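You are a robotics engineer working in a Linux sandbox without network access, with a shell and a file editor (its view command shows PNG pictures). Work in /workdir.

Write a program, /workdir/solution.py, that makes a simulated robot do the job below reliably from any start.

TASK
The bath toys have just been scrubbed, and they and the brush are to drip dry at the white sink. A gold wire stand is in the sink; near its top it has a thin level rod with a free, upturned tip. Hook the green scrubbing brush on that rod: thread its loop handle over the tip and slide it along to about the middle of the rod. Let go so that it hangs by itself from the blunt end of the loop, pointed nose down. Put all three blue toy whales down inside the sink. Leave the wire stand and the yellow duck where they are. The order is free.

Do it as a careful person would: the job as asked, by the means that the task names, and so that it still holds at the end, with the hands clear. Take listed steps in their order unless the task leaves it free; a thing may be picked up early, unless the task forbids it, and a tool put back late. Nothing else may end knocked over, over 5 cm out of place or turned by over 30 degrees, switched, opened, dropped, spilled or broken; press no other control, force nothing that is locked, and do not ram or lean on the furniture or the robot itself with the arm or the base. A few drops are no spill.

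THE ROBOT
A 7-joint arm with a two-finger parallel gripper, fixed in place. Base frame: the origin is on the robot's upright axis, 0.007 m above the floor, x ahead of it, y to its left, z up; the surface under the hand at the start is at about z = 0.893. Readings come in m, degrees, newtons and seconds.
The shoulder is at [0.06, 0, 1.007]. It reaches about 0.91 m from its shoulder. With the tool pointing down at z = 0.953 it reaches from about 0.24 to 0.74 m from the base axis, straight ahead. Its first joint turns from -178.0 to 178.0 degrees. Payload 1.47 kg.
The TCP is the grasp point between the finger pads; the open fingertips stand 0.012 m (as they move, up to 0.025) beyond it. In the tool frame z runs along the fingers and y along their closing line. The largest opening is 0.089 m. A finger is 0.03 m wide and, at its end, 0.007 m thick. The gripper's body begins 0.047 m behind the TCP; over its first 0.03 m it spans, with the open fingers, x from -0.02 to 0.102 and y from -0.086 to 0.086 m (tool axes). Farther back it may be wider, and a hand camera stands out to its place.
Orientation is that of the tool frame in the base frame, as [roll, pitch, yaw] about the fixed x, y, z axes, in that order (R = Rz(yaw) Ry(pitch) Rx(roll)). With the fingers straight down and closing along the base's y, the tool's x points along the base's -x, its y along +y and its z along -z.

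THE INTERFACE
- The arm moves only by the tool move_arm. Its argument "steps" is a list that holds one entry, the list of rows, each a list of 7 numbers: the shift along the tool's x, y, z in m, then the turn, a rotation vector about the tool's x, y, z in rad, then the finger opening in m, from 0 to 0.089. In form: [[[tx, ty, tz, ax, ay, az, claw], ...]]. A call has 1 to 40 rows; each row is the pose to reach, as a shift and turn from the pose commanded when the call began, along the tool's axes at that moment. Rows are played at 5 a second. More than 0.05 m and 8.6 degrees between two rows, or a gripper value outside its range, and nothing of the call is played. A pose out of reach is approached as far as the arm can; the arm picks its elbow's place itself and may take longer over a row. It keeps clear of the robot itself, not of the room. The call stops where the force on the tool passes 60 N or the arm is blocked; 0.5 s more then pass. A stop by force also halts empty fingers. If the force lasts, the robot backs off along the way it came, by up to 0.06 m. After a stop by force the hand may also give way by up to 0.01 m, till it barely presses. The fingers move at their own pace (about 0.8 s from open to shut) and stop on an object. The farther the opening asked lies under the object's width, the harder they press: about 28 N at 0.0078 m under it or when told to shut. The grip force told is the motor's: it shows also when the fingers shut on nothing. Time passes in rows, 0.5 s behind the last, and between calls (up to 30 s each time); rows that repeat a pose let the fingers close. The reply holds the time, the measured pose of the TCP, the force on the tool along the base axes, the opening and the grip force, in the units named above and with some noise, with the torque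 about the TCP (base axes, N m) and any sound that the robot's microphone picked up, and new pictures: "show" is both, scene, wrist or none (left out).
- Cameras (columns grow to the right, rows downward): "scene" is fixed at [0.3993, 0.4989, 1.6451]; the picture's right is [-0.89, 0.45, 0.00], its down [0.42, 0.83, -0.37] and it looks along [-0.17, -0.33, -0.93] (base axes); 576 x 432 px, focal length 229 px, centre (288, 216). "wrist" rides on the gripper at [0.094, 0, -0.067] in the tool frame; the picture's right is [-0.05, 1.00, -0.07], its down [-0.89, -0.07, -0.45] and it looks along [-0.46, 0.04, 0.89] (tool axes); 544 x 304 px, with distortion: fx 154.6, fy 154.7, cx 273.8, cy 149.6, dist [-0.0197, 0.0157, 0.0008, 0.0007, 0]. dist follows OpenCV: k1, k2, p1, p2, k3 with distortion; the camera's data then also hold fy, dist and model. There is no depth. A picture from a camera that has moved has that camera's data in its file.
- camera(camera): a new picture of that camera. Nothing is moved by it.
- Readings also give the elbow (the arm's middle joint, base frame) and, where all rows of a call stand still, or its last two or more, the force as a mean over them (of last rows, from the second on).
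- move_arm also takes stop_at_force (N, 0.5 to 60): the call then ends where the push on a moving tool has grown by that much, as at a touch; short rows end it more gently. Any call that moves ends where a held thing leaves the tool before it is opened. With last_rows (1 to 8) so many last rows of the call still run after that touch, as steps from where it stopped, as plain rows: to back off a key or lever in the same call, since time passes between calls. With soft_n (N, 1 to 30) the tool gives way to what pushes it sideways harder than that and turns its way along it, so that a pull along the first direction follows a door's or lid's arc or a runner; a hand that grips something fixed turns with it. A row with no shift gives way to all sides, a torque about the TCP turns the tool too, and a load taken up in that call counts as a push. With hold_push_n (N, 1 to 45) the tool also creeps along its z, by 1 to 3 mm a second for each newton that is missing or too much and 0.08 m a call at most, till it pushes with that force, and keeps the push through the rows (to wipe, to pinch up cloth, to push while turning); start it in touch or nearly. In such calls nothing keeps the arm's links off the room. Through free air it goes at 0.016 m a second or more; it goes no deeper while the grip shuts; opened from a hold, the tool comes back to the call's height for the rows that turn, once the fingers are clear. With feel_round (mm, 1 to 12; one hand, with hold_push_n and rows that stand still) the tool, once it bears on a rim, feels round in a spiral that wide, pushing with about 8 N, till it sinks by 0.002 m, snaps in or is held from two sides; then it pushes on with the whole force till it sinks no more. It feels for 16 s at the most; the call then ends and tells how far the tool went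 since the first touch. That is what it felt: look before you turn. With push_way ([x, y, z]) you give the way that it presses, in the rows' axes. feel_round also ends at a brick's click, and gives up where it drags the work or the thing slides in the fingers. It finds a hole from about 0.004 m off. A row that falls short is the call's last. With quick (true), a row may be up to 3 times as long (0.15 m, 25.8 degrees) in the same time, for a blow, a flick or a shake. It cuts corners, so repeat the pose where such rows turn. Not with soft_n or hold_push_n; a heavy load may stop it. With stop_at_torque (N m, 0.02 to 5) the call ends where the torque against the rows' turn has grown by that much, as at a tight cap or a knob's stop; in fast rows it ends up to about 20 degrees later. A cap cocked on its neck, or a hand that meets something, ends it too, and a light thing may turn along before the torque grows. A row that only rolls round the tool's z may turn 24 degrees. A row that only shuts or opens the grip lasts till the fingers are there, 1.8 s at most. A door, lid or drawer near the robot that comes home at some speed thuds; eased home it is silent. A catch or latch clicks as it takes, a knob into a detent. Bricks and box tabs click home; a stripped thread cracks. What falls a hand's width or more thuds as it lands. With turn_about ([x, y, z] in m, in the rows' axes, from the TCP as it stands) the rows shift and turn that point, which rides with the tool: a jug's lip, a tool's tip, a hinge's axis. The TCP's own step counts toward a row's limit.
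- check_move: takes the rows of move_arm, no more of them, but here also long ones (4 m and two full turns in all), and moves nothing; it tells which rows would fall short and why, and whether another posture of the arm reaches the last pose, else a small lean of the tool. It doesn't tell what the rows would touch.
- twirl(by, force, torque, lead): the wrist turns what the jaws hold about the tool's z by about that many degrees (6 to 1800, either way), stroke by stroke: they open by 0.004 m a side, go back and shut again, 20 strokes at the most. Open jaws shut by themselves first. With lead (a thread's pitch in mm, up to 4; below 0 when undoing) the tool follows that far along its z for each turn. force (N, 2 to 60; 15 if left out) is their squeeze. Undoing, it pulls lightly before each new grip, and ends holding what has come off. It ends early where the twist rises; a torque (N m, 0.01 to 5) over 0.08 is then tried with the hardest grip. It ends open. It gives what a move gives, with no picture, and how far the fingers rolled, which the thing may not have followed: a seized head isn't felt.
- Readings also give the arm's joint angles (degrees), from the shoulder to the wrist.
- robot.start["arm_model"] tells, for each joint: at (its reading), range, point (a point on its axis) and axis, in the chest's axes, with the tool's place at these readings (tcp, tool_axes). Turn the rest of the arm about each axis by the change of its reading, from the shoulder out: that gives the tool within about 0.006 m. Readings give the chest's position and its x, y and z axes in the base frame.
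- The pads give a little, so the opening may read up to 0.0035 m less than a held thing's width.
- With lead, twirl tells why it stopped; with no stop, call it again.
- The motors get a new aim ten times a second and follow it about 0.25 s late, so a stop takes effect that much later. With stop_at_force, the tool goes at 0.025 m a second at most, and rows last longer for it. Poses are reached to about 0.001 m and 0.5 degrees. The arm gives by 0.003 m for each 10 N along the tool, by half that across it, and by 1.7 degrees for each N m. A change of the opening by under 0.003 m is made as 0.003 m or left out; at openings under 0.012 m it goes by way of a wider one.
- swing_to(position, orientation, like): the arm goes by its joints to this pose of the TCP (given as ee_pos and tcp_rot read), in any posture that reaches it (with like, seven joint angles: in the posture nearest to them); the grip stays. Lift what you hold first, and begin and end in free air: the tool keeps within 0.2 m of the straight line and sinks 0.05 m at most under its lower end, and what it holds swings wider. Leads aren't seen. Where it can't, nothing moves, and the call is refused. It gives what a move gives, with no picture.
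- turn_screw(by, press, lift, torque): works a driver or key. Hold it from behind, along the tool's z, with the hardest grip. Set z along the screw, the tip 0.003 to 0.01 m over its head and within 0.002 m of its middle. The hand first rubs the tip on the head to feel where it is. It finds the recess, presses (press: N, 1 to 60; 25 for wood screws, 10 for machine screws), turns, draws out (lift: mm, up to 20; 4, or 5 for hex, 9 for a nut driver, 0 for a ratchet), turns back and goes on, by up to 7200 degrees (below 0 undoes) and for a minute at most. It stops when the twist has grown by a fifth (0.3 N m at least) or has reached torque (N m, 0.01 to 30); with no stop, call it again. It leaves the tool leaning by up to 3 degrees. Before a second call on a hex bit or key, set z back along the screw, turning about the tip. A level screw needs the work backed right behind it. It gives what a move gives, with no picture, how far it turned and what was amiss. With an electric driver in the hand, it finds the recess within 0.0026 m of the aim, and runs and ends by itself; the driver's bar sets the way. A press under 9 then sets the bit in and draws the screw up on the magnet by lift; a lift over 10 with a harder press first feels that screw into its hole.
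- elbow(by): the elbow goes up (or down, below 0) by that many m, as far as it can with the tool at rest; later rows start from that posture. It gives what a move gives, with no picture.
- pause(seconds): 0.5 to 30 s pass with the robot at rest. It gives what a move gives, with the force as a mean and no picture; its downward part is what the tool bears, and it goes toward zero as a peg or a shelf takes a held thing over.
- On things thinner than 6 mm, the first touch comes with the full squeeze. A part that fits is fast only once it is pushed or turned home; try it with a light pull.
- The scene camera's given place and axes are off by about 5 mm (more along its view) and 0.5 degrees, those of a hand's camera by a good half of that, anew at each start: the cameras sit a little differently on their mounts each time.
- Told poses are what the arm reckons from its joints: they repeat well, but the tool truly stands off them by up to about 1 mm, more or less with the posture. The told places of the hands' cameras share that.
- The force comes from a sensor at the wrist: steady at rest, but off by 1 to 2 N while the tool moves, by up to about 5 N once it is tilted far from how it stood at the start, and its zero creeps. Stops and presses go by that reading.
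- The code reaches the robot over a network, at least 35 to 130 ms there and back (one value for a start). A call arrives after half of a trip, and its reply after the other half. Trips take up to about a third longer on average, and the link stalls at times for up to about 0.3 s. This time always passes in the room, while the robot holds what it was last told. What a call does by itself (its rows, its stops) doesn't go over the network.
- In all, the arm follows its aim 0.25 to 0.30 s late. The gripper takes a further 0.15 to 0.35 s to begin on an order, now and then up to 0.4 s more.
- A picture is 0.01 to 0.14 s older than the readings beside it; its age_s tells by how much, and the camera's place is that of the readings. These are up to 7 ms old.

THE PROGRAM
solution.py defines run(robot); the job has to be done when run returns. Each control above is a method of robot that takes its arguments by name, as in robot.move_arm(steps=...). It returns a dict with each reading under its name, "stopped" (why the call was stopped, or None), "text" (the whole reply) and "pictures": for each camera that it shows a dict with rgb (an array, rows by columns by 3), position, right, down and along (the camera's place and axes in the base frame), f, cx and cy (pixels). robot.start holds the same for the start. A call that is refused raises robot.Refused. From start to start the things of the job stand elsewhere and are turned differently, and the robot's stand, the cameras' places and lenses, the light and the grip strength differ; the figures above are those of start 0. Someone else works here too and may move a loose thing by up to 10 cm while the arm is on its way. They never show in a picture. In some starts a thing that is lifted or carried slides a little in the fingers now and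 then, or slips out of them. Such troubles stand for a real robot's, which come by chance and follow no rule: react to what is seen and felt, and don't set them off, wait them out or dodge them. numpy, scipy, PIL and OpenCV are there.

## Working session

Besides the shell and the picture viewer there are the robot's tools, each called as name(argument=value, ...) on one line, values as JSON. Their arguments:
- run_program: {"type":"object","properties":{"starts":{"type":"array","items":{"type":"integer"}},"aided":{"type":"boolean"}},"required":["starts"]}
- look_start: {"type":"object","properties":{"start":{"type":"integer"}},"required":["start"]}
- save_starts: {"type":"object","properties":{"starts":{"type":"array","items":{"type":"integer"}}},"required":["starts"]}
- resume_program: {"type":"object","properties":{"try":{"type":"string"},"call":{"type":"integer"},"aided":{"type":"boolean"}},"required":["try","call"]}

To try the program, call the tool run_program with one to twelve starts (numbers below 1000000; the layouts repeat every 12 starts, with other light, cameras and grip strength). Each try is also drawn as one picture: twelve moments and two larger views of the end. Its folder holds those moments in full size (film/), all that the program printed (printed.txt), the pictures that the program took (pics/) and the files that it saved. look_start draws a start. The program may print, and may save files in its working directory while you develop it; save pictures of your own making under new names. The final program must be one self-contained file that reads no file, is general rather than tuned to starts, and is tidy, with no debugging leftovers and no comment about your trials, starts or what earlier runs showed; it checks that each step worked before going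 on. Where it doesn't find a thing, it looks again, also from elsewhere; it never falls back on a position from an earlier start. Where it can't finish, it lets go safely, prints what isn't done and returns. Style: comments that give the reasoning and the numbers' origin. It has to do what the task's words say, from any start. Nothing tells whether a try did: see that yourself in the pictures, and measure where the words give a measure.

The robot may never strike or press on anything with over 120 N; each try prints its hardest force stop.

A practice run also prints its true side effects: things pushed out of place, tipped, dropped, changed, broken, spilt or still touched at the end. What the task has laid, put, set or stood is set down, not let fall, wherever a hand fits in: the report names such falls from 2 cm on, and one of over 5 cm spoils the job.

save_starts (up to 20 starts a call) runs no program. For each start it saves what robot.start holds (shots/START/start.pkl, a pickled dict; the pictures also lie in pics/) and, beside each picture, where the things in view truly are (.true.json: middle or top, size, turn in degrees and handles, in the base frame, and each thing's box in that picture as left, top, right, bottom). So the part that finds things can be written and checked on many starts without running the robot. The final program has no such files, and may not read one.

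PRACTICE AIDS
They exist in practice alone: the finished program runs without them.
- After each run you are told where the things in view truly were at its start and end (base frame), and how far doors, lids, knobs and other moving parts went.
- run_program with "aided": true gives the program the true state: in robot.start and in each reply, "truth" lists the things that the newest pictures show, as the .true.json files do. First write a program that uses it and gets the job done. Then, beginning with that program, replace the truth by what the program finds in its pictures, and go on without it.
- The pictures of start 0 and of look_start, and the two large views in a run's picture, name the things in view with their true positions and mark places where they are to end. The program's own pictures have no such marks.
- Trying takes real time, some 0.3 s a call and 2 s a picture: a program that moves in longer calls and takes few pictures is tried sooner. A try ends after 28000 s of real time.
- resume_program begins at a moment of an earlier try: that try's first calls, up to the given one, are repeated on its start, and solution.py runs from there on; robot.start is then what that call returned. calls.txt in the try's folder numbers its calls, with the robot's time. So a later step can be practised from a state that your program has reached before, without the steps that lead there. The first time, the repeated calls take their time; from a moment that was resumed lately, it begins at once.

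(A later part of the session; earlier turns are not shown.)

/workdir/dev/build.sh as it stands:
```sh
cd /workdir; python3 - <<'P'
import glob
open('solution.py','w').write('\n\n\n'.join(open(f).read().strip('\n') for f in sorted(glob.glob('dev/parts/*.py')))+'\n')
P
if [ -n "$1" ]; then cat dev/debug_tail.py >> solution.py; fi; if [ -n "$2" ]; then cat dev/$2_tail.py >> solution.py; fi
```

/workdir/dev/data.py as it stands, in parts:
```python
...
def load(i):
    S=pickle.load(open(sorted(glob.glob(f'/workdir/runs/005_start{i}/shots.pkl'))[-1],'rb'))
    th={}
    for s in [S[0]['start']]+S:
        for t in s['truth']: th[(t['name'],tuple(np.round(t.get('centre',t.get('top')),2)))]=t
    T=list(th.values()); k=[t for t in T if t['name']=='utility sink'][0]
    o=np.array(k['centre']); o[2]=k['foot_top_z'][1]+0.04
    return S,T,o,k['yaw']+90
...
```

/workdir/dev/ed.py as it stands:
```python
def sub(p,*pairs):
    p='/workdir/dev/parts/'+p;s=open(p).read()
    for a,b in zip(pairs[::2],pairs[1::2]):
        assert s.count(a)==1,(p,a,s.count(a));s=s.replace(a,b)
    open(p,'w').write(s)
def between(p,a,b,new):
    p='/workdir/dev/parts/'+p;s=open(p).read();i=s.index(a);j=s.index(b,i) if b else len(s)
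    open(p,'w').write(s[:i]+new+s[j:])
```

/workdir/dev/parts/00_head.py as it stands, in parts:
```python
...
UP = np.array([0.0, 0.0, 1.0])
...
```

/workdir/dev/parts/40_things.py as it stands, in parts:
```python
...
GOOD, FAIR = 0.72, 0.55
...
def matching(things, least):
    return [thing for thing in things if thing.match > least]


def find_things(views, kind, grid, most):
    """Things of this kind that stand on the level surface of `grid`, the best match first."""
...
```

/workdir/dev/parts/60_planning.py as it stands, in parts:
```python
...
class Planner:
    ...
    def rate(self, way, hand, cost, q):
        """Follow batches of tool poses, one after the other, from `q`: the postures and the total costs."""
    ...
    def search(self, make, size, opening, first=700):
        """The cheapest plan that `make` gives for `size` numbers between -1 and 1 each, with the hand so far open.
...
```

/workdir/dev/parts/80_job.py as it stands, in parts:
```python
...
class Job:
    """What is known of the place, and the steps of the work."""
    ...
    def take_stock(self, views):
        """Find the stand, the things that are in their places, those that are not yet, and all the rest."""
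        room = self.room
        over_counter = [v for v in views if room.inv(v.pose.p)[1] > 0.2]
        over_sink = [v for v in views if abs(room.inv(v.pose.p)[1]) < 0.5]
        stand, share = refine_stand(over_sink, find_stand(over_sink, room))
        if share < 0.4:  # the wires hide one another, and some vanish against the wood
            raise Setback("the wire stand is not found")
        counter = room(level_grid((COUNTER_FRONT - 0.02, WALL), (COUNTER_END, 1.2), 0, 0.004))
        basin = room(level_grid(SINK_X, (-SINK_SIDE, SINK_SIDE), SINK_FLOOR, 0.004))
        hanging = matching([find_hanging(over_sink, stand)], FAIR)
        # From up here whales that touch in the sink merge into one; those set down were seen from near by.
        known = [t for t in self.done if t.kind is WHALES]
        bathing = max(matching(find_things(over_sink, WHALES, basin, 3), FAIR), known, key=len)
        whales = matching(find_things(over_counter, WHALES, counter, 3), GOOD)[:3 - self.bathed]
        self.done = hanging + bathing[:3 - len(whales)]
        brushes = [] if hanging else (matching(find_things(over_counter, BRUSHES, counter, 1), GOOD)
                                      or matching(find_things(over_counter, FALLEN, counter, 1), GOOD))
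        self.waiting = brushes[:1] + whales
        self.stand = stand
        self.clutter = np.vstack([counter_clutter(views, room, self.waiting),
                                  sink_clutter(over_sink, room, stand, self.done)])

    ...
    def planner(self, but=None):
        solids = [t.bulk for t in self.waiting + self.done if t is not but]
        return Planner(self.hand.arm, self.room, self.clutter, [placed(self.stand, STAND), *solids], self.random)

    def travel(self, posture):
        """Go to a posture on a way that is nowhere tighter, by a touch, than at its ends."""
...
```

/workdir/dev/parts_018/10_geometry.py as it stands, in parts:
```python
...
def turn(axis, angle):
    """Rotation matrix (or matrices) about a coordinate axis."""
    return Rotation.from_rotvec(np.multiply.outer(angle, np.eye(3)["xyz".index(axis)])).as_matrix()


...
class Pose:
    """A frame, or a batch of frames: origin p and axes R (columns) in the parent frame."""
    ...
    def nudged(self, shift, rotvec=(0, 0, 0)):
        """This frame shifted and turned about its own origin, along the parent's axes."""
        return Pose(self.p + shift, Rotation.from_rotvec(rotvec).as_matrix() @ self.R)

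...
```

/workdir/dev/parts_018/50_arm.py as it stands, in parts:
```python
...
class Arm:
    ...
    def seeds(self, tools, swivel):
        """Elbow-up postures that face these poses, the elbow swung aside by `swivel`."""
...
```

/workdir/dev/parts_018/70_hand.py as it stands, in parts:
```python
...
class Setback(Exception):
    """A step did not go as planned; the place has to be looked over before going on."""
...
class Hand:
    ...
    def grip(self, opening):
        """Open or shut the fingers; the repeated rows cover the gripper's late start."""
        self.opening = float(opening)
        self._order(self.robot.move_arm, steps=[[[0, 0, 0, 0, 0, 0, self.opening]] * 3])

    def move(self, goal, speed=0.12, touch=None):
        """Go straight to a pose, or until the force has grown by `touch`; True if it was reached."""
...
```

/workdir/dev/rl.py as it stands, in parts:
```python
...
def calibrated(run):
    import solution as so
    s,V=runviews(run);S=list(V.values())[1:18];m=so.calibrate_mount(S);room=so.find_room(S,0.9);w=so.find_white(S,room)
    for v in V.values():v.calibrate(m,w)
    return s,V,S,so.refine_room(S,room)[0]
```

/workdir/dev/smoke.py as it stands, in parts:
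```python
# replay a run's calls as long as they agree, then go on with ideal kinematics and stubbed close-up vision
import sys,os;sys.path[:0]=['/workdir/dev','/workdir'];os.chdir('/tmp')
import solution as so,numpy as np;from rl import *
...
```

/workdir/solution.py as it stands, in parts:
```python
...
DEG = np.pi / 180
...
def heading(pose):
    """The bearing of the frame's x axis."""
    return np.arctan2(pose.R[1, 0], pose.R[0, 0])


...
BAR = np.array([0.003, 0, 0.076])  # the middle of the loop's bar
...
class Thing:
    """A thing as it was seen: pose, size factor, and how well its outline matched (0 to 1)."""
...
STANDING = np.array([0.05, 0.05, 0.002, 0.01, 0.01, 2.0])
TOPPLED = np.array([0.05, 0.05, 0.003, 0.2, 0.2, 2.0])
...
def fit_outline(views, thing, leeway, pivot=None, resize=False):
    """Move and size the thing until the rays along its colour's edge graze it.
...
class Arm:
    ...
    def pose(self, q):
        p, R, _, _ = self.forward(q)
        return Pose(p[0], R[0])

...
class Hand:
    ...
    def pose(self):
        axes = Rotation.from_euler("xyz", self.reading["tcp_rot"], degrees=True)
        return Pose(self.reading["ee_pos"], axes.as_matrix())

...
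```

```bash
cd /workdir; python3 - <<'P'
import re
T=open('runs/019_start112/log.txt').read().split('\n');on=False
for l in T:
    if 'plan_fallen' in l:on=True
    if 'plan_whale' in l or 'refine_stand' in l:on=False
    if on and 'w0.08' not in l or 'Looking' in l or (l.startswith('     ') and 'brush' in l):print(re.sub(r' q\[.*?\]| dq \[.*?\]','',l)[:200])
P
```

```text
     brush [0.889 0.15  0.893] rpy[ 0  0 47] s1.00 m0.50
     brush [ 0.671 -0.212  0.893] rpy[ 0  0 48] s1.00 m0.42
     fallen brush [ 0.634 -0.179  0.929] rpy[-105   -3 -131] s1.00 m0.89
     fallen brush [0.875 0.201 0.927] rpy[-101  -20 -146] s1.00 m0.58
 plan_fallen [3.4s] cost 1.54 room[-0.063  0.53   0.058] z[-0.1   0.03 -0.99] arm 69(#13) hand 32 fing 31 op0.055 || cost 0.00 room[-0.252  0.42   0.06 ] z[-0.09  0.   -1.  ] arm 187(#20) hand 62 fing
   #38 t134 move_ p[ 0.167 -0.639  1.266] F[0.5, -0.2, 0.2] w0.0547  
 route [0.2s] 2 risk 0.02
   #39 t137 swing p[ 0.668 -0.194  1.115] F[0.4, 0.2, -0.1] w0.0547 
   #40 t138 swing p[ 0.657 -0.197  1.036] F[-0.1, -0.1, -0.3] w0.0547 
 fit_outline [0.0s] fallen brush [ 0.633 -0.177  0.93 ] rpy[-105   -3 -132] s1.00 m0.93 d[-0.3 -0.4 -2.2] a[0.5 0.8 0.4]
   #42 t139 move_ p[ 0.655 -0.196  1.037] F[0.3, -0.1, 0.0] w0.0547  
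 fit_outline [0.0s] fallen brush [ 0.632 -0.176  0.93 ] rpy[-105   -3 -132] s1.00 m0.93 d[-0.1 -0.6 -1.6] a[-0.1 -0.   0.2]
   #44 t142 move_ p[ 0.651 -0.191  0.993] F[0.3, 0.0, 0.0] w0.0547  
 fit_outline [0.0s] fallen brush [ 0.633 -0.177  0.93 ] rpy[-105   -3 -132] s1.00 m0.96 d[ 0.2 -1.5  1. ] a[-0.2  0.  -0.5]
   #46 t144 move_ p[ 0.652 -0.188  0.953] F[0.2, 0.0, 0.0] w0.0547  
 fit_outline [0.0s] fallen brush [ 0.632 -0.177  0.93 ] rpy[-103   -4 -132] s1.00 m0.92 d[ 0.1 -1.2 -1.4] a[ 2.3  0.6 -0.7]
   #48 t146 move_ p[ 0.652 -0.188  0.953] F[0.9, 0.0, 1.6] w0.0360  
   #49 t148 move_ p[ 0.655 -0.194  1.017] F[0.2, -0.2, -0.4] w0.0000  stopped in row 5: the held thing left the tool; the commanded pose is now the measured one
   #50 t149 move_ p[ 0.655 -0.194  1.016] F[0.4, 0.1, -0.2] w0.0000  
Looking again: the fallen brush has slipped out.
 route [0.1s] 3 risk 0.00
   #51 t150 swing p[ 0.613 -0.364  1.127] F[0.3, 0.0, -0.3] w0.0000 
   #52 t153 swing p[ 0.345 -0.423  1.216] F[0.2, 0.0, -0.3] w0.0000 
   #53 t154 swing p[ 0.016 -0.595  1.212] F[0.3, -0.1, -0.2] w0.0000 
     brush [0.888 0.149 0.893] rpy[ 0  0 46] s1.00 m0.55
     brush [ 0.671 -0.22   0.893] rpy[ 0  0 50] s1.00 m0.52
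     fallen brush [ 0.636 -0.186  0.929] rpy[-106   -3 -130] s1.00 m0.87
     fallen brush [0.855 0.19  0.927] rpy[ -96  -16 -134] s1.00 m0.59
 plan_fallen [3.9s] cost 1.56 room[-0.057  0.525  0.058] z[-0.1   0.03 -0.99] arm 153(#18) hand 29 fing 26 op0.055 || cost 0.00 room[-0.202  0.672  0.06 ] z[-0.06 -0.07 -1.  ] arm 187(#20) hand 76 fin
   #153 t331 move_ p[ 0.116 -0.659  0.979] F[0.5, -0.3, -0.1] w0.0547  
 route [0.3s] 3 risk 0.00
   #154 t333 swing p[ 0.075 -0.524  1.213] F[0.8, 0.2, 0.0] w0.0547 
   #155 t336 swing p[ 0.45  -0.328  1.283] F[0.4, -0.1, -0.1] w0.0547 
   #156 t339 swing p[ 0.658 -0.203  1.037] F[0.5, -0.1, -0.4] w0.0547 
 fit_outline [0.0s] fallen brush [ 0.633 -0.184  0.931] rpy[-105   -3 -131] s1.00 m0.94 d[-0.3 -1.1 -3.7] a[ 0.4  0.8 -0.2]
   #158 t340 move_ p[ 0.655 -0.201  1.038] F[0.8, -0.5, -0.1] w0.0547  
 fit_outline [0.0s] fallen brush [ 0.633 -0.184  0.931] rpy[-106   -3 -131] s1.00 m0.97 d[ 0.2 -2.2 -0.5] a[-0.3 -0.  -0.2]
   #160 t342 move_ p[ 0.654 -0.197  0.993] F[0.6, -0.1, 0.0] w0.0547  
 fit_outline [0.0s] fallen brush [ 0.634 -0.184  0.93 ] rpy[-105   -3 -130] s1.00 m0.94 d[-0.1 -1.4 -0.1] a[ 0.9 -0.1  0.3]
   #162 t345 move_ p[ 0.651 -0.194  0.954] F[0.7, 0.0, 0.0] w0.0547  
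 fit_outline [0.0s] fallen brush [ 0.633 -0.184  0.931] rpy[-105   -4 -130] s1.00 m0.93 d[ 0.1 -1.9 -0.8] a[-0.   0.1 -0.7]
   #164 t347 move_ p[ 0.651 -0.194  0.954] F[0.5, -0.1, 0.0] w0.0360  
   #165 t348 move_ p[ 0.654 -0.201  1.037] F[0.1, -0.5, -1.7] w0.0360  
 route [0.0s] 1 risk 0.00
   #166 t352 swing p[0.634 0.009 1.054] F[0.7, -0.1, -1.6] w0.0360 
   #167 t356 move_ p[0.635 0.008 0.966] F[0.4, -0.4, -1.4] w0.0360  
   #168 t359 move_ p[0.635 0.008 0.955] F[0.7, 0.2, -0.3] w0.0360  stopped in row 11: the force on the tool changed by as much as was asked; the commanded po
   #169 t361 move_ p[0.635 0.008 0.955] F[0.4, 0.3, -0.6] w0.0632  
   #170 t364 move_ p[0.642 0.009 1.034] F[0.3, 0.1, -0.4] w0.0632  
   #171 t365 move_ p[0.643 0.01  1.104] F[0.5, -0.2, -0.5] w0.0632  
 route [0.2s] 2 risk 0.02
   #172 t368 swing p[ 0.415 -0.336  1.232] F[0.7, -0.2, -0.3] w0.0632 
   #173 t370 swing p[ 0.015 -0.596  1.213] F[0.6, -0.2, -0.3] w0.0632 
     brush [0.615 0.045 0.893] rpy[   0    0 -153] s1.00 m0.60
     brush [0.897 0.159 0.893] rpy[ 0  0 47] s1.00 m0.53
     fallen brush [ 0.644 -0.002  0.929] rpy[-102   -4   30] s1.00 m0.85
     fallen brush [0.865 0.196 0.927] rpy[-101  -18 -132] s1.00 m0.59
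 plan_fallen [2.5s] cost 0.01 room[-0.263  0.688  0.039] z[ 0.14 -0.05 -0.99] arm 164(#20) hand 47 fing 11 op0.032 || cost 0.02 room[-0.254  0.7    0.082] z[ 0.69  0.7  -0.18] arm 23(#14) hand 28 fing
   #201 t407 move_ p[ 0.175 -0.634  1.263] F[0.5, 0.0, -0.2] w0.0317  
 route [0.0s] 1 risk 0.00
   #202 t410 swing p[ 0.55  -0.356  1.131] F[0.5, -0.1, -0.1] w0.0317 
   #203 t411 swing p[0.59  0.07  1.015] F[0.6, 0.1, -0.3] w0.0317 
 fit_outline [0.0s] fallen brush [ 0.644 -0.003  0.93 ] rpy[-104   -3   29] s1.00 m0.91 d[-0.9 -1.  -0.8] a[-2.5  0.6  1.1]
   #205 t413 move_ p[0.592 0.075 1.014] F[0.6, -0.3, -0.1] w0.0317  
 fit_outline [0.0s] fallen brush [ 0.644 -0.001  0.934] rpy[-105   -4   30] s1.00 m0.92 d[ 1.  -5.5  0.8] a[-0.9 -0.6 -2. ]
   #207 t416 move_ p[0.592 0.068 0.972] F[0.7, 0.2, -0.3] w0.0317  
 fit_outline [0.0s] fallen brush [ 0.644 -0.002  0.931] rpy[-103   -4   29] s1.00 m0.93 d[-0.3 -1.8 -1.3] a[2.  0.7 0.8]
   #209 t418 move_ p[0.598 0.062 0.931] F[0.5, 0.3, -0.3] w0.0317  
 fit_outline [0.0s] fallen brush [ 0.643 -0.001  0.932] rpy[-104   -4   30] s1.00 m0.92 d[ 0.4 -3.3 -0. ] a[-0.8 -0.1 -0.4]
   #211 t420 move_ p[0.598 0.062 0.932] F[0.7, -0.1, -0.3] w0.0180  
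   #212 t422 move_ p[0.59  0.073 1.016] F[0.5, -0.2, -1.6] w0.0180  
 route [0.2s] 2 risk 0.00
   #213 t423 swing p[0.607 0.079 1.064] F[0.4, -0.2, -1.4] w0.0180 
   #214 t428 swing p[0.612 0.064 1.076] F[1.1, 0.0, -1.6] w0.0180 
   #215 t433 move_ p[0.612 0.064 0.987] F[0.7, -0.1, -1.5] w0.0180  
   #216 t435 move_ p[0.612 0.064 0.98 ] F[0.6, 0.1, 0.1] w0.0180  stopped in row 8: the force on the tool changed by as much as was asked; the commanded pos
   #217 t437 move_ p[0.612 0.064 0.979] F[0.7, 0.0, 0.0] w0.0400  
   #218 t439 move_ p[0.533 0.054 0.993] F[0.7, -0.1, -0.1] w0.0403  
   #219 t441 move_ p[0.533 0.056 1.06 ] F[0.3, 0.2, -0.5] w0.0403  
 route [0.5s] 3 risk 0.00
   #220 t443 swing p[0.63  0.119 1.101] F[0.9, -0.4, -0.1] w0.0400 
   #221 t445 swing p[ 0.704 -0.248  1.108] F[0.8, -0.3, 0.2] w0.0403 
   #222 t448 swing p[ 0.303 -0.454  1.334] F[0.5, -0.1, -0.1] w0.0400 
   #223 t450 swing p[ 0.049 -0.592  1.221] F[0.7, -0.5, 0.0] w0.0403 
     brush [0.63  0.056 0.893] rpy[  0   0 -93] s1.00 m0.95
     brush [0.908 0.168 0.893] rpy[   0    0 -130] s1.00 m0.57
```

```bash
cd /workdir && cat > /tmp/e.py <<'EOF'
import sys;sys.path.insert(0,'/workdir/dev')
from ed import *
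between('80_job.py','        brushes = [] if hanging','        self.stand = stand','''        # A brush that has slipped out may lie in the sink, or on its side.
        brushes = [found for seen, grid in ((over_counter, counter), (over_sink, basin)) if not hanging
                   for kind in (BRUSHES, FALLEN) for found in matching(find_things(seen, kind, grid, 1), GOOD)]
        self.waiting = sorted(brushes, key=lambda t: -t.match)[:1] + whales
''')
sub('80_job.py','room, stand, self.done)])','room, stand, self.done + self.waiting)])')
EOF
python3 /tmp/e.py; cat > dev/sink_tail.py <<'EOF'

# ======== DEV ONLY: the first hang_up drops the brush into the sink instead
_hang = Job.hang_up
def _drop(self, plan):
    Job.hang_up = _hang
    hand, held, P = self.hand, self.load.pose, self.planner()
    def make(h, yaw, sw, x):
        t = Pose(self.room(np.array([-.12, -.1, 0.0]) + np.outer(x, [.04, 0, 0])), turn('z', 4 * yaw)) @ held.inv
        return [t], *P.rate([t], h, 0 * x, P.arm.seeds(t, sw))
    self.travel(P.search(make, 3, .06).postures[0]); up = hand.pose
    hand.move(up.nudged(-.12 * UP)); hand.grip(.06); hand.move(up); self.load = None
    raise Setback('TEST: dropped in sink')
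Job.hang_up = _drop
EOF
sh dev/build.sh dbg && timeout 300 python3 dev/smoke.py 017_start102 | tail -3; sh dev/build.sh dbg topple
```

```text
The brush hangs on the rod and the whales are in the sink.
```

run_program(starts=[36,37,38,39,43,47], aided=true)

```text
start 36: the program ran to its end; ended at 476 s after 333 calls; force stops 0; side effects: none; picture: runs/020_start36/film.png
truly, at the start (base frame, m): scrubbing brush middle [0.359, 0.14, 0.935], turned 82.0 degrees; roll stand arm top [0.518, -0.125, 1.078], turned -86.0 degrees; toy whale middle [0.351, 0.616, 0.918], turned -67.0 degrees; utility sink middle [0.653, -0.251, 0.423], turned -83.0 degrees; toy whale middle [0.548, 0.222, 0.918], turned 127.0 degrees; toy whale middle [0.527, 0.497, 0.918], turned -70.0 degrees; shower gel bottle flip lid middle [0.274, 0.329, 1.08], turned to -0.0 degrees (shut 0.0, open 150.0); shower gel bottle middle [0.274, 0.329, 0.985], turned 128.0 degrees
truly, at the end (base frame, m): scrubbing brush middle [0.517, -0.119, 1.023], turned 93.0 degrees; roll stand arm top [0.518, -0.125, 1.078], turned -86.0 degrees; toy whale middle [0.667, -0.37, 0.568], turned -75.0 degrees; utility sink middle [0.653, -0.251, 0.423], turned -83.0 degrees; toy whale middle [0.579, -0.354, 0.568], turned 71.0 degrees; toy whale middle [0.555, -0.432, 0.568], turned 115.0 degrees; tap spout middle [0.815, -0.232, 1.123], turned to 0.0 degrees (shut 0.0, open 60.0)
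truly, parts that move: shower gel bottle flip lid turns from 0 (shut) to 150 (open) degrees: -0 at the start, -0 to -0 on the way, -0 at the end; tap spout turns from 0 (shut) to 60 (open) degrees: 0 at the start, 0 to 0 on the way, 0 at the end; hand soap pump slides from 0 (shut) to 12 (open) mm: -0 at the start, -0 to -0 on the way, -0 at the end; cold tap turns from 0 (shut) to 85 (open) degrees: -0 at the start, -0 to -0 on the way, -0 at the end; hot tap turns from 0 (shut) to 85 (open) degrees: 0 at the start, 0 to 0 on the way, 0 at the end; second counter drawer slides from 0 (shut) to 390 (open) mm: 0 at the start, 0 to 0 on the way, 0 at the end
Looking again: the brush is not where it was.
Looking again: TEST: toppled.
Looking again: the fallen brush is not where it was.
The brush hangs on the rod and the whales are in the sink.

start 37: the program ran to its end; ended at 402 s after 257 calls; force stops 0; side effects: none; picture: runs/020_start37/film.png
truly, at the start (base frame, m): scrubbing brush middle [0.601, 0.104, 0.944], turned 93.0 degrees; roll stand arm top [0.542, -0.164, 1.086], turned -71.0 degrees; toy whale middle [0.511, 0.395, 0.928], turned 117.0 degrees; utility sink middle [0.693, -0.304, 0.432], turned -87.0 degrees; toy whale middle [0.531, 0.242, 0.928], turned 12.0 degrees; toy whale middle [0.575, 0.54, 0.928], turned 95.0 degrees; travel wash bottle flip lid middle [0.364, 0.171, 1.07], turned to -0.0 degrees (shut 0.0, open 150.0); travel wash bottle middle [0.364, 0.171, 0.984], turned -169.0 degrees
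truly, at the end (base frame, m): scrubbing brush middle [0.541, -0.158, 1.032], turned 107.0 degrees; roll stand arm top [0.542, -0.164, 1.086], turned -71.0 degrees; toy whale middle [0.496, -0.369, 0.578], turned 77.0 degrees; utility sink middle [0.693, -0.304, 0.432], turned -87.0 degrees; toy whale middle [0.582, -0.411, 0.578], turned -91.0 degrees; toy whale middle [0.495, -0.492, 0.578], turned -152.0 degrees; tap spout middle [0.855, -0.296, 1.132], turned to 0.0 degrees (shut 0.0, open 60.0); measuring jug middle [0.703, -0.754, 0.976], turned -147.0 degrees
truly, parts that move: travel wash bottle flip lid turns from 0 (shut) to 150 (open) degrees: -0 at the start, -0 to -0 on the way, -0 at the end; tap spout turns from 0 (shut) to 60 (open) degrees: 0 at the start, 0 to 0 on the way, 0 at the end; cold tap turns from 0 (shut) to 85 (open) degrees: -0 at the start, -0 to -0 on the way, -0 at the end; hand soap pump slides from 0 (shut) to 12 (open) mm: -0 at the start, -0 to -0 on the way, -0 at the end; hot tap turns from 0 (shut) to 85 (open) degrees: 0 at the start, 0 to 0 on the way, 0 at the end; second counter drawer slides from 0 (shut) to 390 (open) mm: 0 at the start, 0 to 0 on the way, 0 at the end
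Looking again: TEST: toppled.
The brush hangs on the rod and the whales are in the sink.

start 38: the program ran to its end; ended at 388 s after 252 calls; force stops 0; side effects: none; picture: runs/020_start38/film.png
truly, at the start (base frame, m): scrubbing brush middle [0.47, 0.209, 0.94], turned 138.0 degrees; roll stand arm top [0.5, -0.152, 1.082], turned -72.0 degrees; toy whale middle [0.296, 0.299, 0.923], turned 132.0 degrees; utility sink middle [0.644, -0.264, 0.428], turned -85.0 degrees; toy whale middle [0.427, 0.402, 0.923], turned 49.0 degrees; toy whale middle [0.529, 0.422, 0.923], turned 94.0 degrees
truly, at the end (base frame, m): scrubbing brush middle [0.498, -0.147, 1.028], turned 108.0 degrees; roll stand arm top [0.5, -0.152, 1.082], turned -72.0 degrees; toy whale middle [0.599, -0.398, 0.573], turned -39.0 degrees; utility sink middle [0.644, -0.264, 0.428], turned -85.0 degrees; toy whale middle [0.518, -0.397, 0.573], turned -154.0 degrees; toy whale middle [0.577, -0.329, 0.573], turned 52.0 degrees; tap spout middle [0.806, -0.249, 1.128], turned to 0.0 degrees (shut 0.0, open 60.0)
truly, parts that move: tap spout turns from 0 (shut) to 60 (open) degrees: 0 at the start, 0 to 0 on the way, 0 at the end; cold tap turns from 0 (shut) to 85 (open) degrees: -0 at the start, -0 to -0 on the way, -0 at the end; hot tap turns from 0 (shut) to 85 (open) degrees: 0 at the start, 0 to 0 on the way, 0 at the end; second counter drawer slides from 0 (shut) to 390 (open) mm: 0 at the start, 0 to 0 on the way, 0 at the end; hand soap pump slides from 0 (shut) to 12 (open) mm: -0 at the start, -0 to -0 on the way, -0 at the end
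Looking again: TEST: toppled.
The brush hangs on the rod and the whales are in the sink.

start 39: the program ran to its end; ended at 322 s after 209 calls; force stops 0; side effects: none; picture: runs/020_start39/film.png
truly, at the start (base frame, m): scrubbing brush middle [0.466, 0.088, 0.932], turned -72.0 degrees; roll stand arm top [0.474, -0.139, 1.075], turned -72.0 degrees; toy whale middle [0.327, 0.159, 0.915], turned 123.0 degrees; utility sink middle [0.617, -0.28, 0.42], turned -92.0 degrees; toy whale middle [0.328, 0.599, 0.915], turned 112.0 degrees; toy whale middle [0.539, 0.388, 0.915], turned -123.0 degrees; sun lotion bottle flip lid middle [0.361, 0.428, 1.067], turned to -0.0 degrees (shut 0.0, open 150.0)
truly, at the end (base frame, m): scrubbing brush middle [0.474, -0.134, 1.02], turned 107.0 degrees; roll stand arm top [0.474, -0.139, 1.075], turned -72.0 degrees; toy whale middle [0.573, -0.372, 0.565], turned -9.0 degrees; utility sink middle [0.617, -0.28, 0.42], turned -92.0 degrees; toy whale middle [0.623, -0.429, 0.565], turned -94.0 degrees; toy whale middle [0.497, -0.361, 0.565], turned -60.0 degrees; tap spout middle [0.78, -0.286, 1.12], turned to 0.0 degrees (shut 0.0, open 60.0); measuring jug middle [0.588, -0.729, 0.964], turned -152.0 degrees
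truly, parts that move: sun lotion bottle flip lid turns from 0 (shut) to 150 (open) degrees: -0 at the start, -0 to -0 on the way, -0 at the end; tap spout turns from 0 (shut) to 60 (open) degrees: 0 at the start, 0 to 0 on the way, 0 at the end; cold tap turns from 0 (shut) to 85 (open) degrees: -0 at the start, -0 to -0 on the way, -0 at the end; hot tap turns from 0 (shut) to 85 (open) degrees: 0 at the start, 0 to 0 on the way, 0 at the end; hand soap pump slides from 0 (shut) to 12 (open) mm: -0 at the start, -0 to -0 on the way, -0 at the end
Looking again: TEST: toppled.
The brush hangs on the rod and the whales are in the sink.

start 43: the program ran to its end; ended at 448 s after 295 calls; force stops 0; side effects: none; picture: runs/020_start43/film.png
truly, at the start (base frame, m): scrubbing brush middle [0.299, 0.433, 0.944], turned -27.0 degrees; roll stand arm top [0.505, 0.235, 1.087], turned -44.0 degrees; toy whale middle [0.203, 0.645, 0.928], turned 106.0 degrees; utility sink middle [0.703, 0.21, 0.432], turned -51.0 degrees; toy whale middle [0.169, 0.843, 0.928], turned -20.0 degrees; toy whale middle [0.108, 0.726, 0.928], turned 164.0 degrees
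truly, at the end (base frame, m): scrubbing brush middle [0.502, 0.241, 1.032], turned 135.0 degrees; roll stand arm top [0.505, 0.235, 1.087], turned -44.0 degrees; toy whale middle [0.725, 0.108, 0.578], turned 168.0 degrees; utility sink middle [0.703, 0.21, 0.432], turned -51.0 degrees; toy whale middle [0.607, 0.068, 0.578], turned 70.0 degrees; toy whale middle [0.678, 0.011, 0.578], turned -24.0 degrees; tap spout middle [0.83, 0.312, 1.132], turned to 0.0 degrees (shut 0.0, open 60.0)
truly, parts that move: tap spout turns from 0 (shut) to 60 (open) degrees: 0 at the start, 0 to 0 on the way, 0 at the end; shampoo bottle flip lid turns from 0 (shut) to 150 (open) degrees: -0 at the start, -0 to -0 on the way, -0 at the end; cold tap turns from 0 (shut) to 85 (open) degrees: -0 at the start, -0 to -0 on the way, -0 at the end; hot tap turns from 0 (shut) to 85 (open) degrees: 0 at the start, 0 to 0 on the way, 0 at the end; hand soap pump slides from 0 (shut) to 12 (open) mm: -0 at the start, -0 to -0 on the way, -0 at the end
Looking again: TEST: toppled.
Looking again: the fallen brush is not where it was.
The brush hangs on the rod and the whales are in the sink.

start 47: the program ran to its end; ended at 424 s after 288 calls; force stops 1, the hardest at 97 N; side effects: shower gel1 tipped; shower gel1 was pushed out of place; picture: runs/020_start47/film.png
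truly, at the start (base frame, m): scrubbing brush middle [0.616, 0.127, 0.948], turned 100.0 degrees; roll stand arm top [0.568, -0.148, 1.09], turned -81.0 degrees; toy whale middle [0.547, 0.25, 0.931], turned -155.0 degrees; utility sink middle [0.697, -0.275, 0.436], turned -88.0 degrees; toy whale middle [0.529, 0.4, 0.931], turned -21.0 degrees; toy whale middle [0.406, 0.267, 0.931], turned 123.0 degrees; shower gel bottle flip lid middle [0.457, 0.125, 1.093], turned to -0.0 degrees (shut 0.0, open 150.0)
truly, at the end (base frame, m): scrubbing brush middle [0.567, -0.142, 1.036], turned 98.0 degrees; roll stand arm top [0.568, -0.148, 1.09], turned -81.0 degrees; toy whale middle [0.655, -0.409, 0.581], turned 45.0 degrees; utility sink middle [0.697, -0.275, 0.436], turned -88.0 degrees; toy whale middle [0.562, -0.443, 0.581], turned -51.0 degrees; toy whale middle [0.557, -0.361, 0.581], turned 83.0 degrees; tap spout middle [0.86, -0.269, 1.136], turned to 0.0 degrees (shut 0.0, open 60.0)
truly, parts that move: shower gel bottle flip lid turns from 0 (shut) to 150 (open) degrees: -0 at the start, -0 to -0 on the way, 0 at the end; tap spout turns from 0 (shut) to 60 (open) degrees: 0 at the start, 0 to 0 on the way, 0 at the end; serum bottle flip lid turns from 0 (shut) to 150 (open) degrees: -0 at the start, -0 to -0 on the way, -0 at the end; cold tap turns from 0 (shut) to 85 (open) degrees: -0 at the start, -0 to -0 on the way, -0 at the end; hot tap turns from 0 (shut) to 85 (open) degrees: 0 at the start, 0 to 0 on the way, 0 at the end; hand soap pump slides from 0 (shut) to 12 (open) mm: -0 at the start, -0 to -0 on the way, -0 at the end; second counter drawer slides from 0 (shut) to 390 (open) mm: 0 at the start, 0 to 0 on the way, 0 at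 the end; self tan bottle flip lid turns from 0 (shut) to 150 (open) degrees: -0 at the start, -0 to -0 on the way, -0 at the end
Looking again: the brush has slipped out.
Looking again: TEST: toppled.
Looking again: the brush is not where it was.
The brush hangs on the rod and the whales are in the sink.
```

```bash
cd /workdir; cat dev/tr.py; grep -n -E "Looking|stopped|passed|blocked|plan_(brush|fallen)" runs/020_start47/log.txt | grep -v "as much as" | sed 's/ q\[[^]]*\]//' | cut -c1-230; for s in 36 43; do echo == $s; grep -v '^   #' runs/020_start$s/log.txt | grep -B4 "fallen brush is not" | cut -c1-150; done; grep -h "^     fallen" runs/020_start*/log.txt | grep -o "m0\..*" | sort | tr '\n' ' '
```

```text
# tr.py RUN [name..]: truth changes per call
import sys,pickle,numpy as np
s,L=pickle.load(open(f'runs/{sys.argv[1]}/calls.pkl','rb'));last={}
for n,(name,kw,r) in enumerate(L,1):
    if isinstance(r,str):continue
    for key in sys.argv[2:]:
        T=[(t.get('centre',t.get('top')),t.get('yaw'),t.get('tilt')) for t in r.get('truth',[]) if key in t['name']]
        new=[t for t in T if t not in last.setdefault(key,[])]
        if new: print(n,name,r.get('t'),key,new);last[key]+=new
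41: plan_brush [2.2s] cost 0.04 room[-0.066  0.411  0.088] z[-0.06  0.35 -0.93] arm 177(#18) hand 56 fing 41 op0.060 || cost 0.03 room[-0.253  0.163  0.168] z[ 0.09 -0.82 -0.57] arm 45(#16) hand 28 fing 23 op0.060
54:   #49 t72 move_ p[0.618 0.119 1.069] F[-0.3, -1.0, -0.1] w0.0000  stopped in row 5: the held thing left the tool; the commanded pose is now the measured one
56:Looking again: the brush has slipped out.
170: plan_brush [2.0s] cost 0.04 room[-0.062  0.416  0.088] z[-0.03  0.31 -0.95] arm 182(#18) hand 57 fing 37 op0.060 || cost 0.03 room[-0.252  0.163  0.169] z[ 0.09 -0.84 -0.54] arm 31(#16) hand 21 fing 22 op0.060
185:   #161 t264 move_ p[0.564 0.122 1.022] F[-0.5, -1.4, 6.6] w0.0260  stopped in row 12: the force on the tool passed its limit at 97 N (the readings are from a
189:Looking again: TEST: toppled.
229: plan_brush [2.5s] cost 0.05 room[-0.074  0.411  0.088] z[-0.07  0.39 -0.92] arm 184(#18) hand 71 fing 45 op0.060 || cost 0.03 room[-0.252  0.164  0.166] z[ 0.08 -0.79 -0.61] arm 25(#16) hand 35 fing 24 op0.060
240:Looking again: the brush is not where it was.
280: plan_brush [2.4s] cost 0.05 room[-0.043  0.472  0.088] z[-0.07  0.4  -0.91] arm 151(#18) hand 52 fing 18 op0.060 || cost 0.03 room[-0.252  0.163  0.169] z[ 0.08 -0.78 -0.62] arm 27(#16) hand 40 fing 22 op0.060
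== 36
 route [0.1s] 2 risk 0.00
 fit_outline [0.0s] fallen brush [0.456 0.116 0.93 ] rpy[105  -6  62] s1.00 m0.87 d[ 1.8  0.1 -3.8] a[-1.4 -0.4  3.1]
 fit_outline [0.0s] fallen brush [0.456 0.116 0.93 ] rpy[104  -5  63] s1.00 m0.87 d[ 0.1  1.  -0.7] a[-0.8  0.5 -1.4]
 fit_outline [0.0s] fallen brush [0.457 0.112 0.937] rpy[107  -1  64] s1.00 m0.87 d[-1.6  8.3  0.9] a[ 2.6  0.1 -3.9]
Looking again: the fallen brush is not where it was.
== 43
 plan_fallen [2.1s] cost 0.02 room[-0.303  0.403  0.033] z[ 0.15  0.02 -0.99] arm 159(#20) hand 42 fing 5 op0.032 || cost 0.03 room[-0.228  0.545  0.0
 route [0.1s] 2 risk 0.00
 fit_outline [0.0s] fallen brush [0.267 0.385 0.945] rpy[108  -1 -43] s1.00 m0.93 d[-0.5  7.5 -1.6] a[ 1.5  0.  -2. ]
 fit_outline [0.0s] fallen brush [0.27  0.385 0.939] rpy[104  -3 -45] s1.00 m0.86 d[ 1.3  0.5 -2.6] a[-3.8 -0.6  3.1]
Looking again: the fallen brush is not where it was.
m0.55 m0.55 m0.56 m0.56 m0.56 m0.57 m0.57 m0.57 m0.58 m0.58 m0.58 m0.58 m0.59 m0.59 m0.59 m0.59 m0.60 m0.60 m0.60 m0.60 m0.60 m0.60 m0.60 m0.61 m0.61 m0.62 m0.62 m0.62 m0.62 m0.63 m0.63 m0.64 m0.64 m0.69 m0.74 m0.75 m0.83 m0.83 m0.84 m0.86 m0.87 m0.88 
```

```bash
cd /workdir && python3 dev/tr.py 020_start47 "shower gel bottle" | cut -c1-170 | head -5; sed -n 183,189p runs/020_start47/log.txt | cut -c1-50; grep -E "^     fallen.* m0.(69|7|8)" runs/020_start*/log.txt | cut -c10-; sh dev/build.sh; cat > /tmp/t.py <<'EOF'
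import sys,os,pickle,glob,re;sys.path[:0]=['/workdir','/workdir/dev']
from solution import *;from rl import *;from show import show
np.set_printoptions(precision=1,suppress=True,linewidth=200)
f='/tmp/fallen.pkl'
if not os.path.exists(f):
  A=[];SS=[]
  for run in ['020_start%d'%k for k in (36,37,38,43)]:
    s,V,S,room=calibrated(run);T=open(f'/workdir/runs/{run}/log.txt').read().split('\n');n=0;P=None
    for i,l in enumerate(T):
        m=re.match(r'   #(\d+)',l)
        if m:n=int(m[1])
        m=re.match(r'     fallen brush \[(.*?)\] rpy\[(.*?)\] s\S+ m(\S+)',l)
        if m and float(m[3])>.72:P=Pose(np.array(m[1].split(),float),Rotation.from_euler('xyz',np.array(m[2].split(),float),degrees=True).as_matrix());SS.append((run,[V[k] for k in V if n-26<k<=n+1][-13:],room,P))
        if l.startswith(' fit_outline') and 'fallen' in l:A.append((run,V[n+1],P))
  pickle.dump((A,SS),open(f,'wb'))
A,SS=pickle.load(open(f,'rb'))
for run,v,P in A:
    o=run[-2:]
    for lee in (TOPPLED,STANDING,STANDING*[1,1,.4,1,1,1]):
        t=fit_outline([v],Thing(FALLEN,P),lee,Pose(P.p));o+=' | %s %.1f m%.2f'%(1000*(t.pose(BAR)-P(BAR)),(heading(t.pose)-heading(P))/DEG,t.match)
    print(o)
EOF
python3 /tmp/t.py
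```

```text
1 camera None shower gel bottle [([0.457, 0.125, 1.093], None, None)]
3 swing_to 3.0 shower gel bottle [([0.457, 0.125, 0.998], -153.0, 0)]
161 move_arm 263.6 shower gel bottle [([0.38, 0.098, 0.983], -150.0, 52), ([0.309, 0.074, 1.041], None, None)]
162 move_arm 265.4 shower gel bottle [([0.345, 0.083, 0.936], 13.0, 90)]
163 move_arm 266.8 shower gel bottle [([0.254, 0.053, 0.936], None, None)]
   #159 t259 move_ p[0.619 0.134 0.997] q[ 3 19  4
   #160 t260 move_ p[0.619 0.126 1.071] q[ 2 19  3
   #161 t264 move_ p[0.564 0.122 1.022] q[ 18 -13 
   #162 t265 move_ p[0.562 0.119 1.012] q[ 18 -13 
   #163 t267 move_ p[0.511 0.098 1.009] q[ 19 -24 
   #164 t270 move_ p[0.619 0.126 1.112] q[-1 21  8
Looking again: TEST: toppled.
start36/log.txt:     fallen brush [0.459 0.112 0.929] rpy[106  -3  63] s1.00 m0.83
start36/log.txt:     fallen brush [0.457 0.112 0.93 ] rpy[106  -4  64] s1.00 m0.84
start37/log.txt:     fallen brush [0.647 0.107 0.94 ] rpy[-83  11  88] s1.00 m0.75
start37/log.txt:     fallen brush [0.578 0.089 0.94 ] rpy[-102   -3   97] s1.00 m0.83
start38/log.txt:     fallen brush [0.459 0.178 0.934] rpy[-106   -5  143] s1.00 m0.88
start43/log.txt:     fallen brush [0.268 0.385 0.938] rpy[106  -3 -44] s1.00 m0.87
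start43/log.txt:     fallen brush [0.268 0.385 0.938] rpy[106  -3 -44] s1.00 m0.86
start47/log.txt:     fallen brush [0.664 0.133 0.942] rpy[-86  10  94] s1.00 m0.74
start47/log.txt:     fallen brush [0.662 0.134 0.942] rpy[-80   9  93] s1.00 m0.69
36 | [-2.7  2.9  2.8] -1.3 m0.88 | [-2.7  3.4  1.9] -0.2 m0.88 | [-3.   3.8  0.6] -0.3 m0.89
36 | [-2.6  3.5  3.7] -0.4 m0.87 | [-2.7  3.7  2.4] -0.2 m0.85 | [-3.   4.1  0.8] -0.5 m0.87
36 | [-1.8  0.9  6.4] 0.8 m0.88 | [-1.3  1.5  4.4] 0.2 m0.91 | [-0.6  1.9  1.1] -0.7 m0.84
36 | [-1.   2.   5.2] -0.5 m0.93 | [-1.4  2.   3.7] -0.7 m0.90 | [-2.1  1.9  0.9] -0.4 m0.85
36 | [-2.8  1.7  2.6] 0.6 m0.88 | [-3.   1.8  1.9] -0.4 m0.88 | [-3.6  1.9  0.5] -0.3 m0.87
36 | [-1.   2.1  5.1] -0.6 m0.90 | [-0.7  1.7  4. ] 0.1 m0.90 | [-1.1  1.5  1.3] 0.8 m0.85
36 | [-0.7  2.1  4. ] 0.5 m0.92 | [-0.7  2.1  3.5] 0.6 m0.92 | [-1.3  2.5  2.1] 1.7 m0.92
37 | [ 1.2 -0.1 -2.6] -0.5 m0.91 | [ 0.3 -0.1 -0.9] -0.2 m0.87 | [ 0.1  0.1 -0.4] -0.2 m0.87
37 | [ 0.4  0.1 -1.3] -0.3 m0.87 | [-0.2  0.7 -0.5] -0.7 m0.87 | [-0.3  0.7 -0.2] -0.6 m0.88
37 | [ 0.9  0.7 -1.8] -1.2 m0.90 | [ 0.   0.6 -0.5] -0.9 m0.89 | [-0.1  0.6 -0.3] -0.8 m0.89
37 | [-0.5  1.6 -0.5] -1.4 m0.91 | [-0.6  1.8  0. ] -1.6 m0.91 | [-0.6  1.8 -0. ] -1.6 m0.91
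38 | [-0.8  0.   4.3] -1.6 m0.91 | [-0.8  0.6  1.8] -1.0 m0.83 | [-1.1  0.9  0.4] -0.7 m0.83
38 | [-0.7  0.9  3.3] -0.9 m0.92 | [-0.3  1.4  1.4] -0.2 m0.88 | [-0.3  1.6  0.5] -0.0 m0.86
38 | [-0.7 -0.   4.4] -1.3 m0.90 | [-0.5  0.4  2.6] -0.6 m0.88 | [-0.6  0.4  0.7] 0.1 m0.85
38 | [-0.5 -0.1  3.6] -0.4 m0.93 | [-0.1  0.5  2.2] 1.2 m0.91 | [0.1 0.6 0.9] 2.1 m0.88
43 | [-0.   0.3  4.8] 1.0 m0.93 | [-0.   0.1  3.2] -0.2 m0.89 | [ 0.4 -0.1  0.8] -0.3 m0.84
43 | [0.6 0.8 3.3] -1.1 m0.86 | [1.2 0.9 2.1] -0.9 m0.87 | [1.6 1.1 0.8] -1.2 m0.86
43 | [0.9 0.8 3.8] -0.4 m0.92 | [1.  1.1 2.9] 0.0 m0.91 | [0.9 1.3 0.6] 0.5 m0.90
43 | [0.9 1.3 3.6] -0.2 m0.92 | [1.2 1.9 2.1] 0.2 m0.93 | [1.4 2.3 0.8] 0.5 m0.91
43 | [1.  0.2 4.7] -0.5 m0.90 | [0.6 0.4 3.4] 0.3 m0.92 | [0.3 0.7 1. ] 0.9 m0.87
43 | [0.5 0.1 4.5] -0.2 m0.91 | [0.6 0.3 4.3] 0.1 m0.91 | [0.5 0.6 2.4] 0.7 m0.91
```

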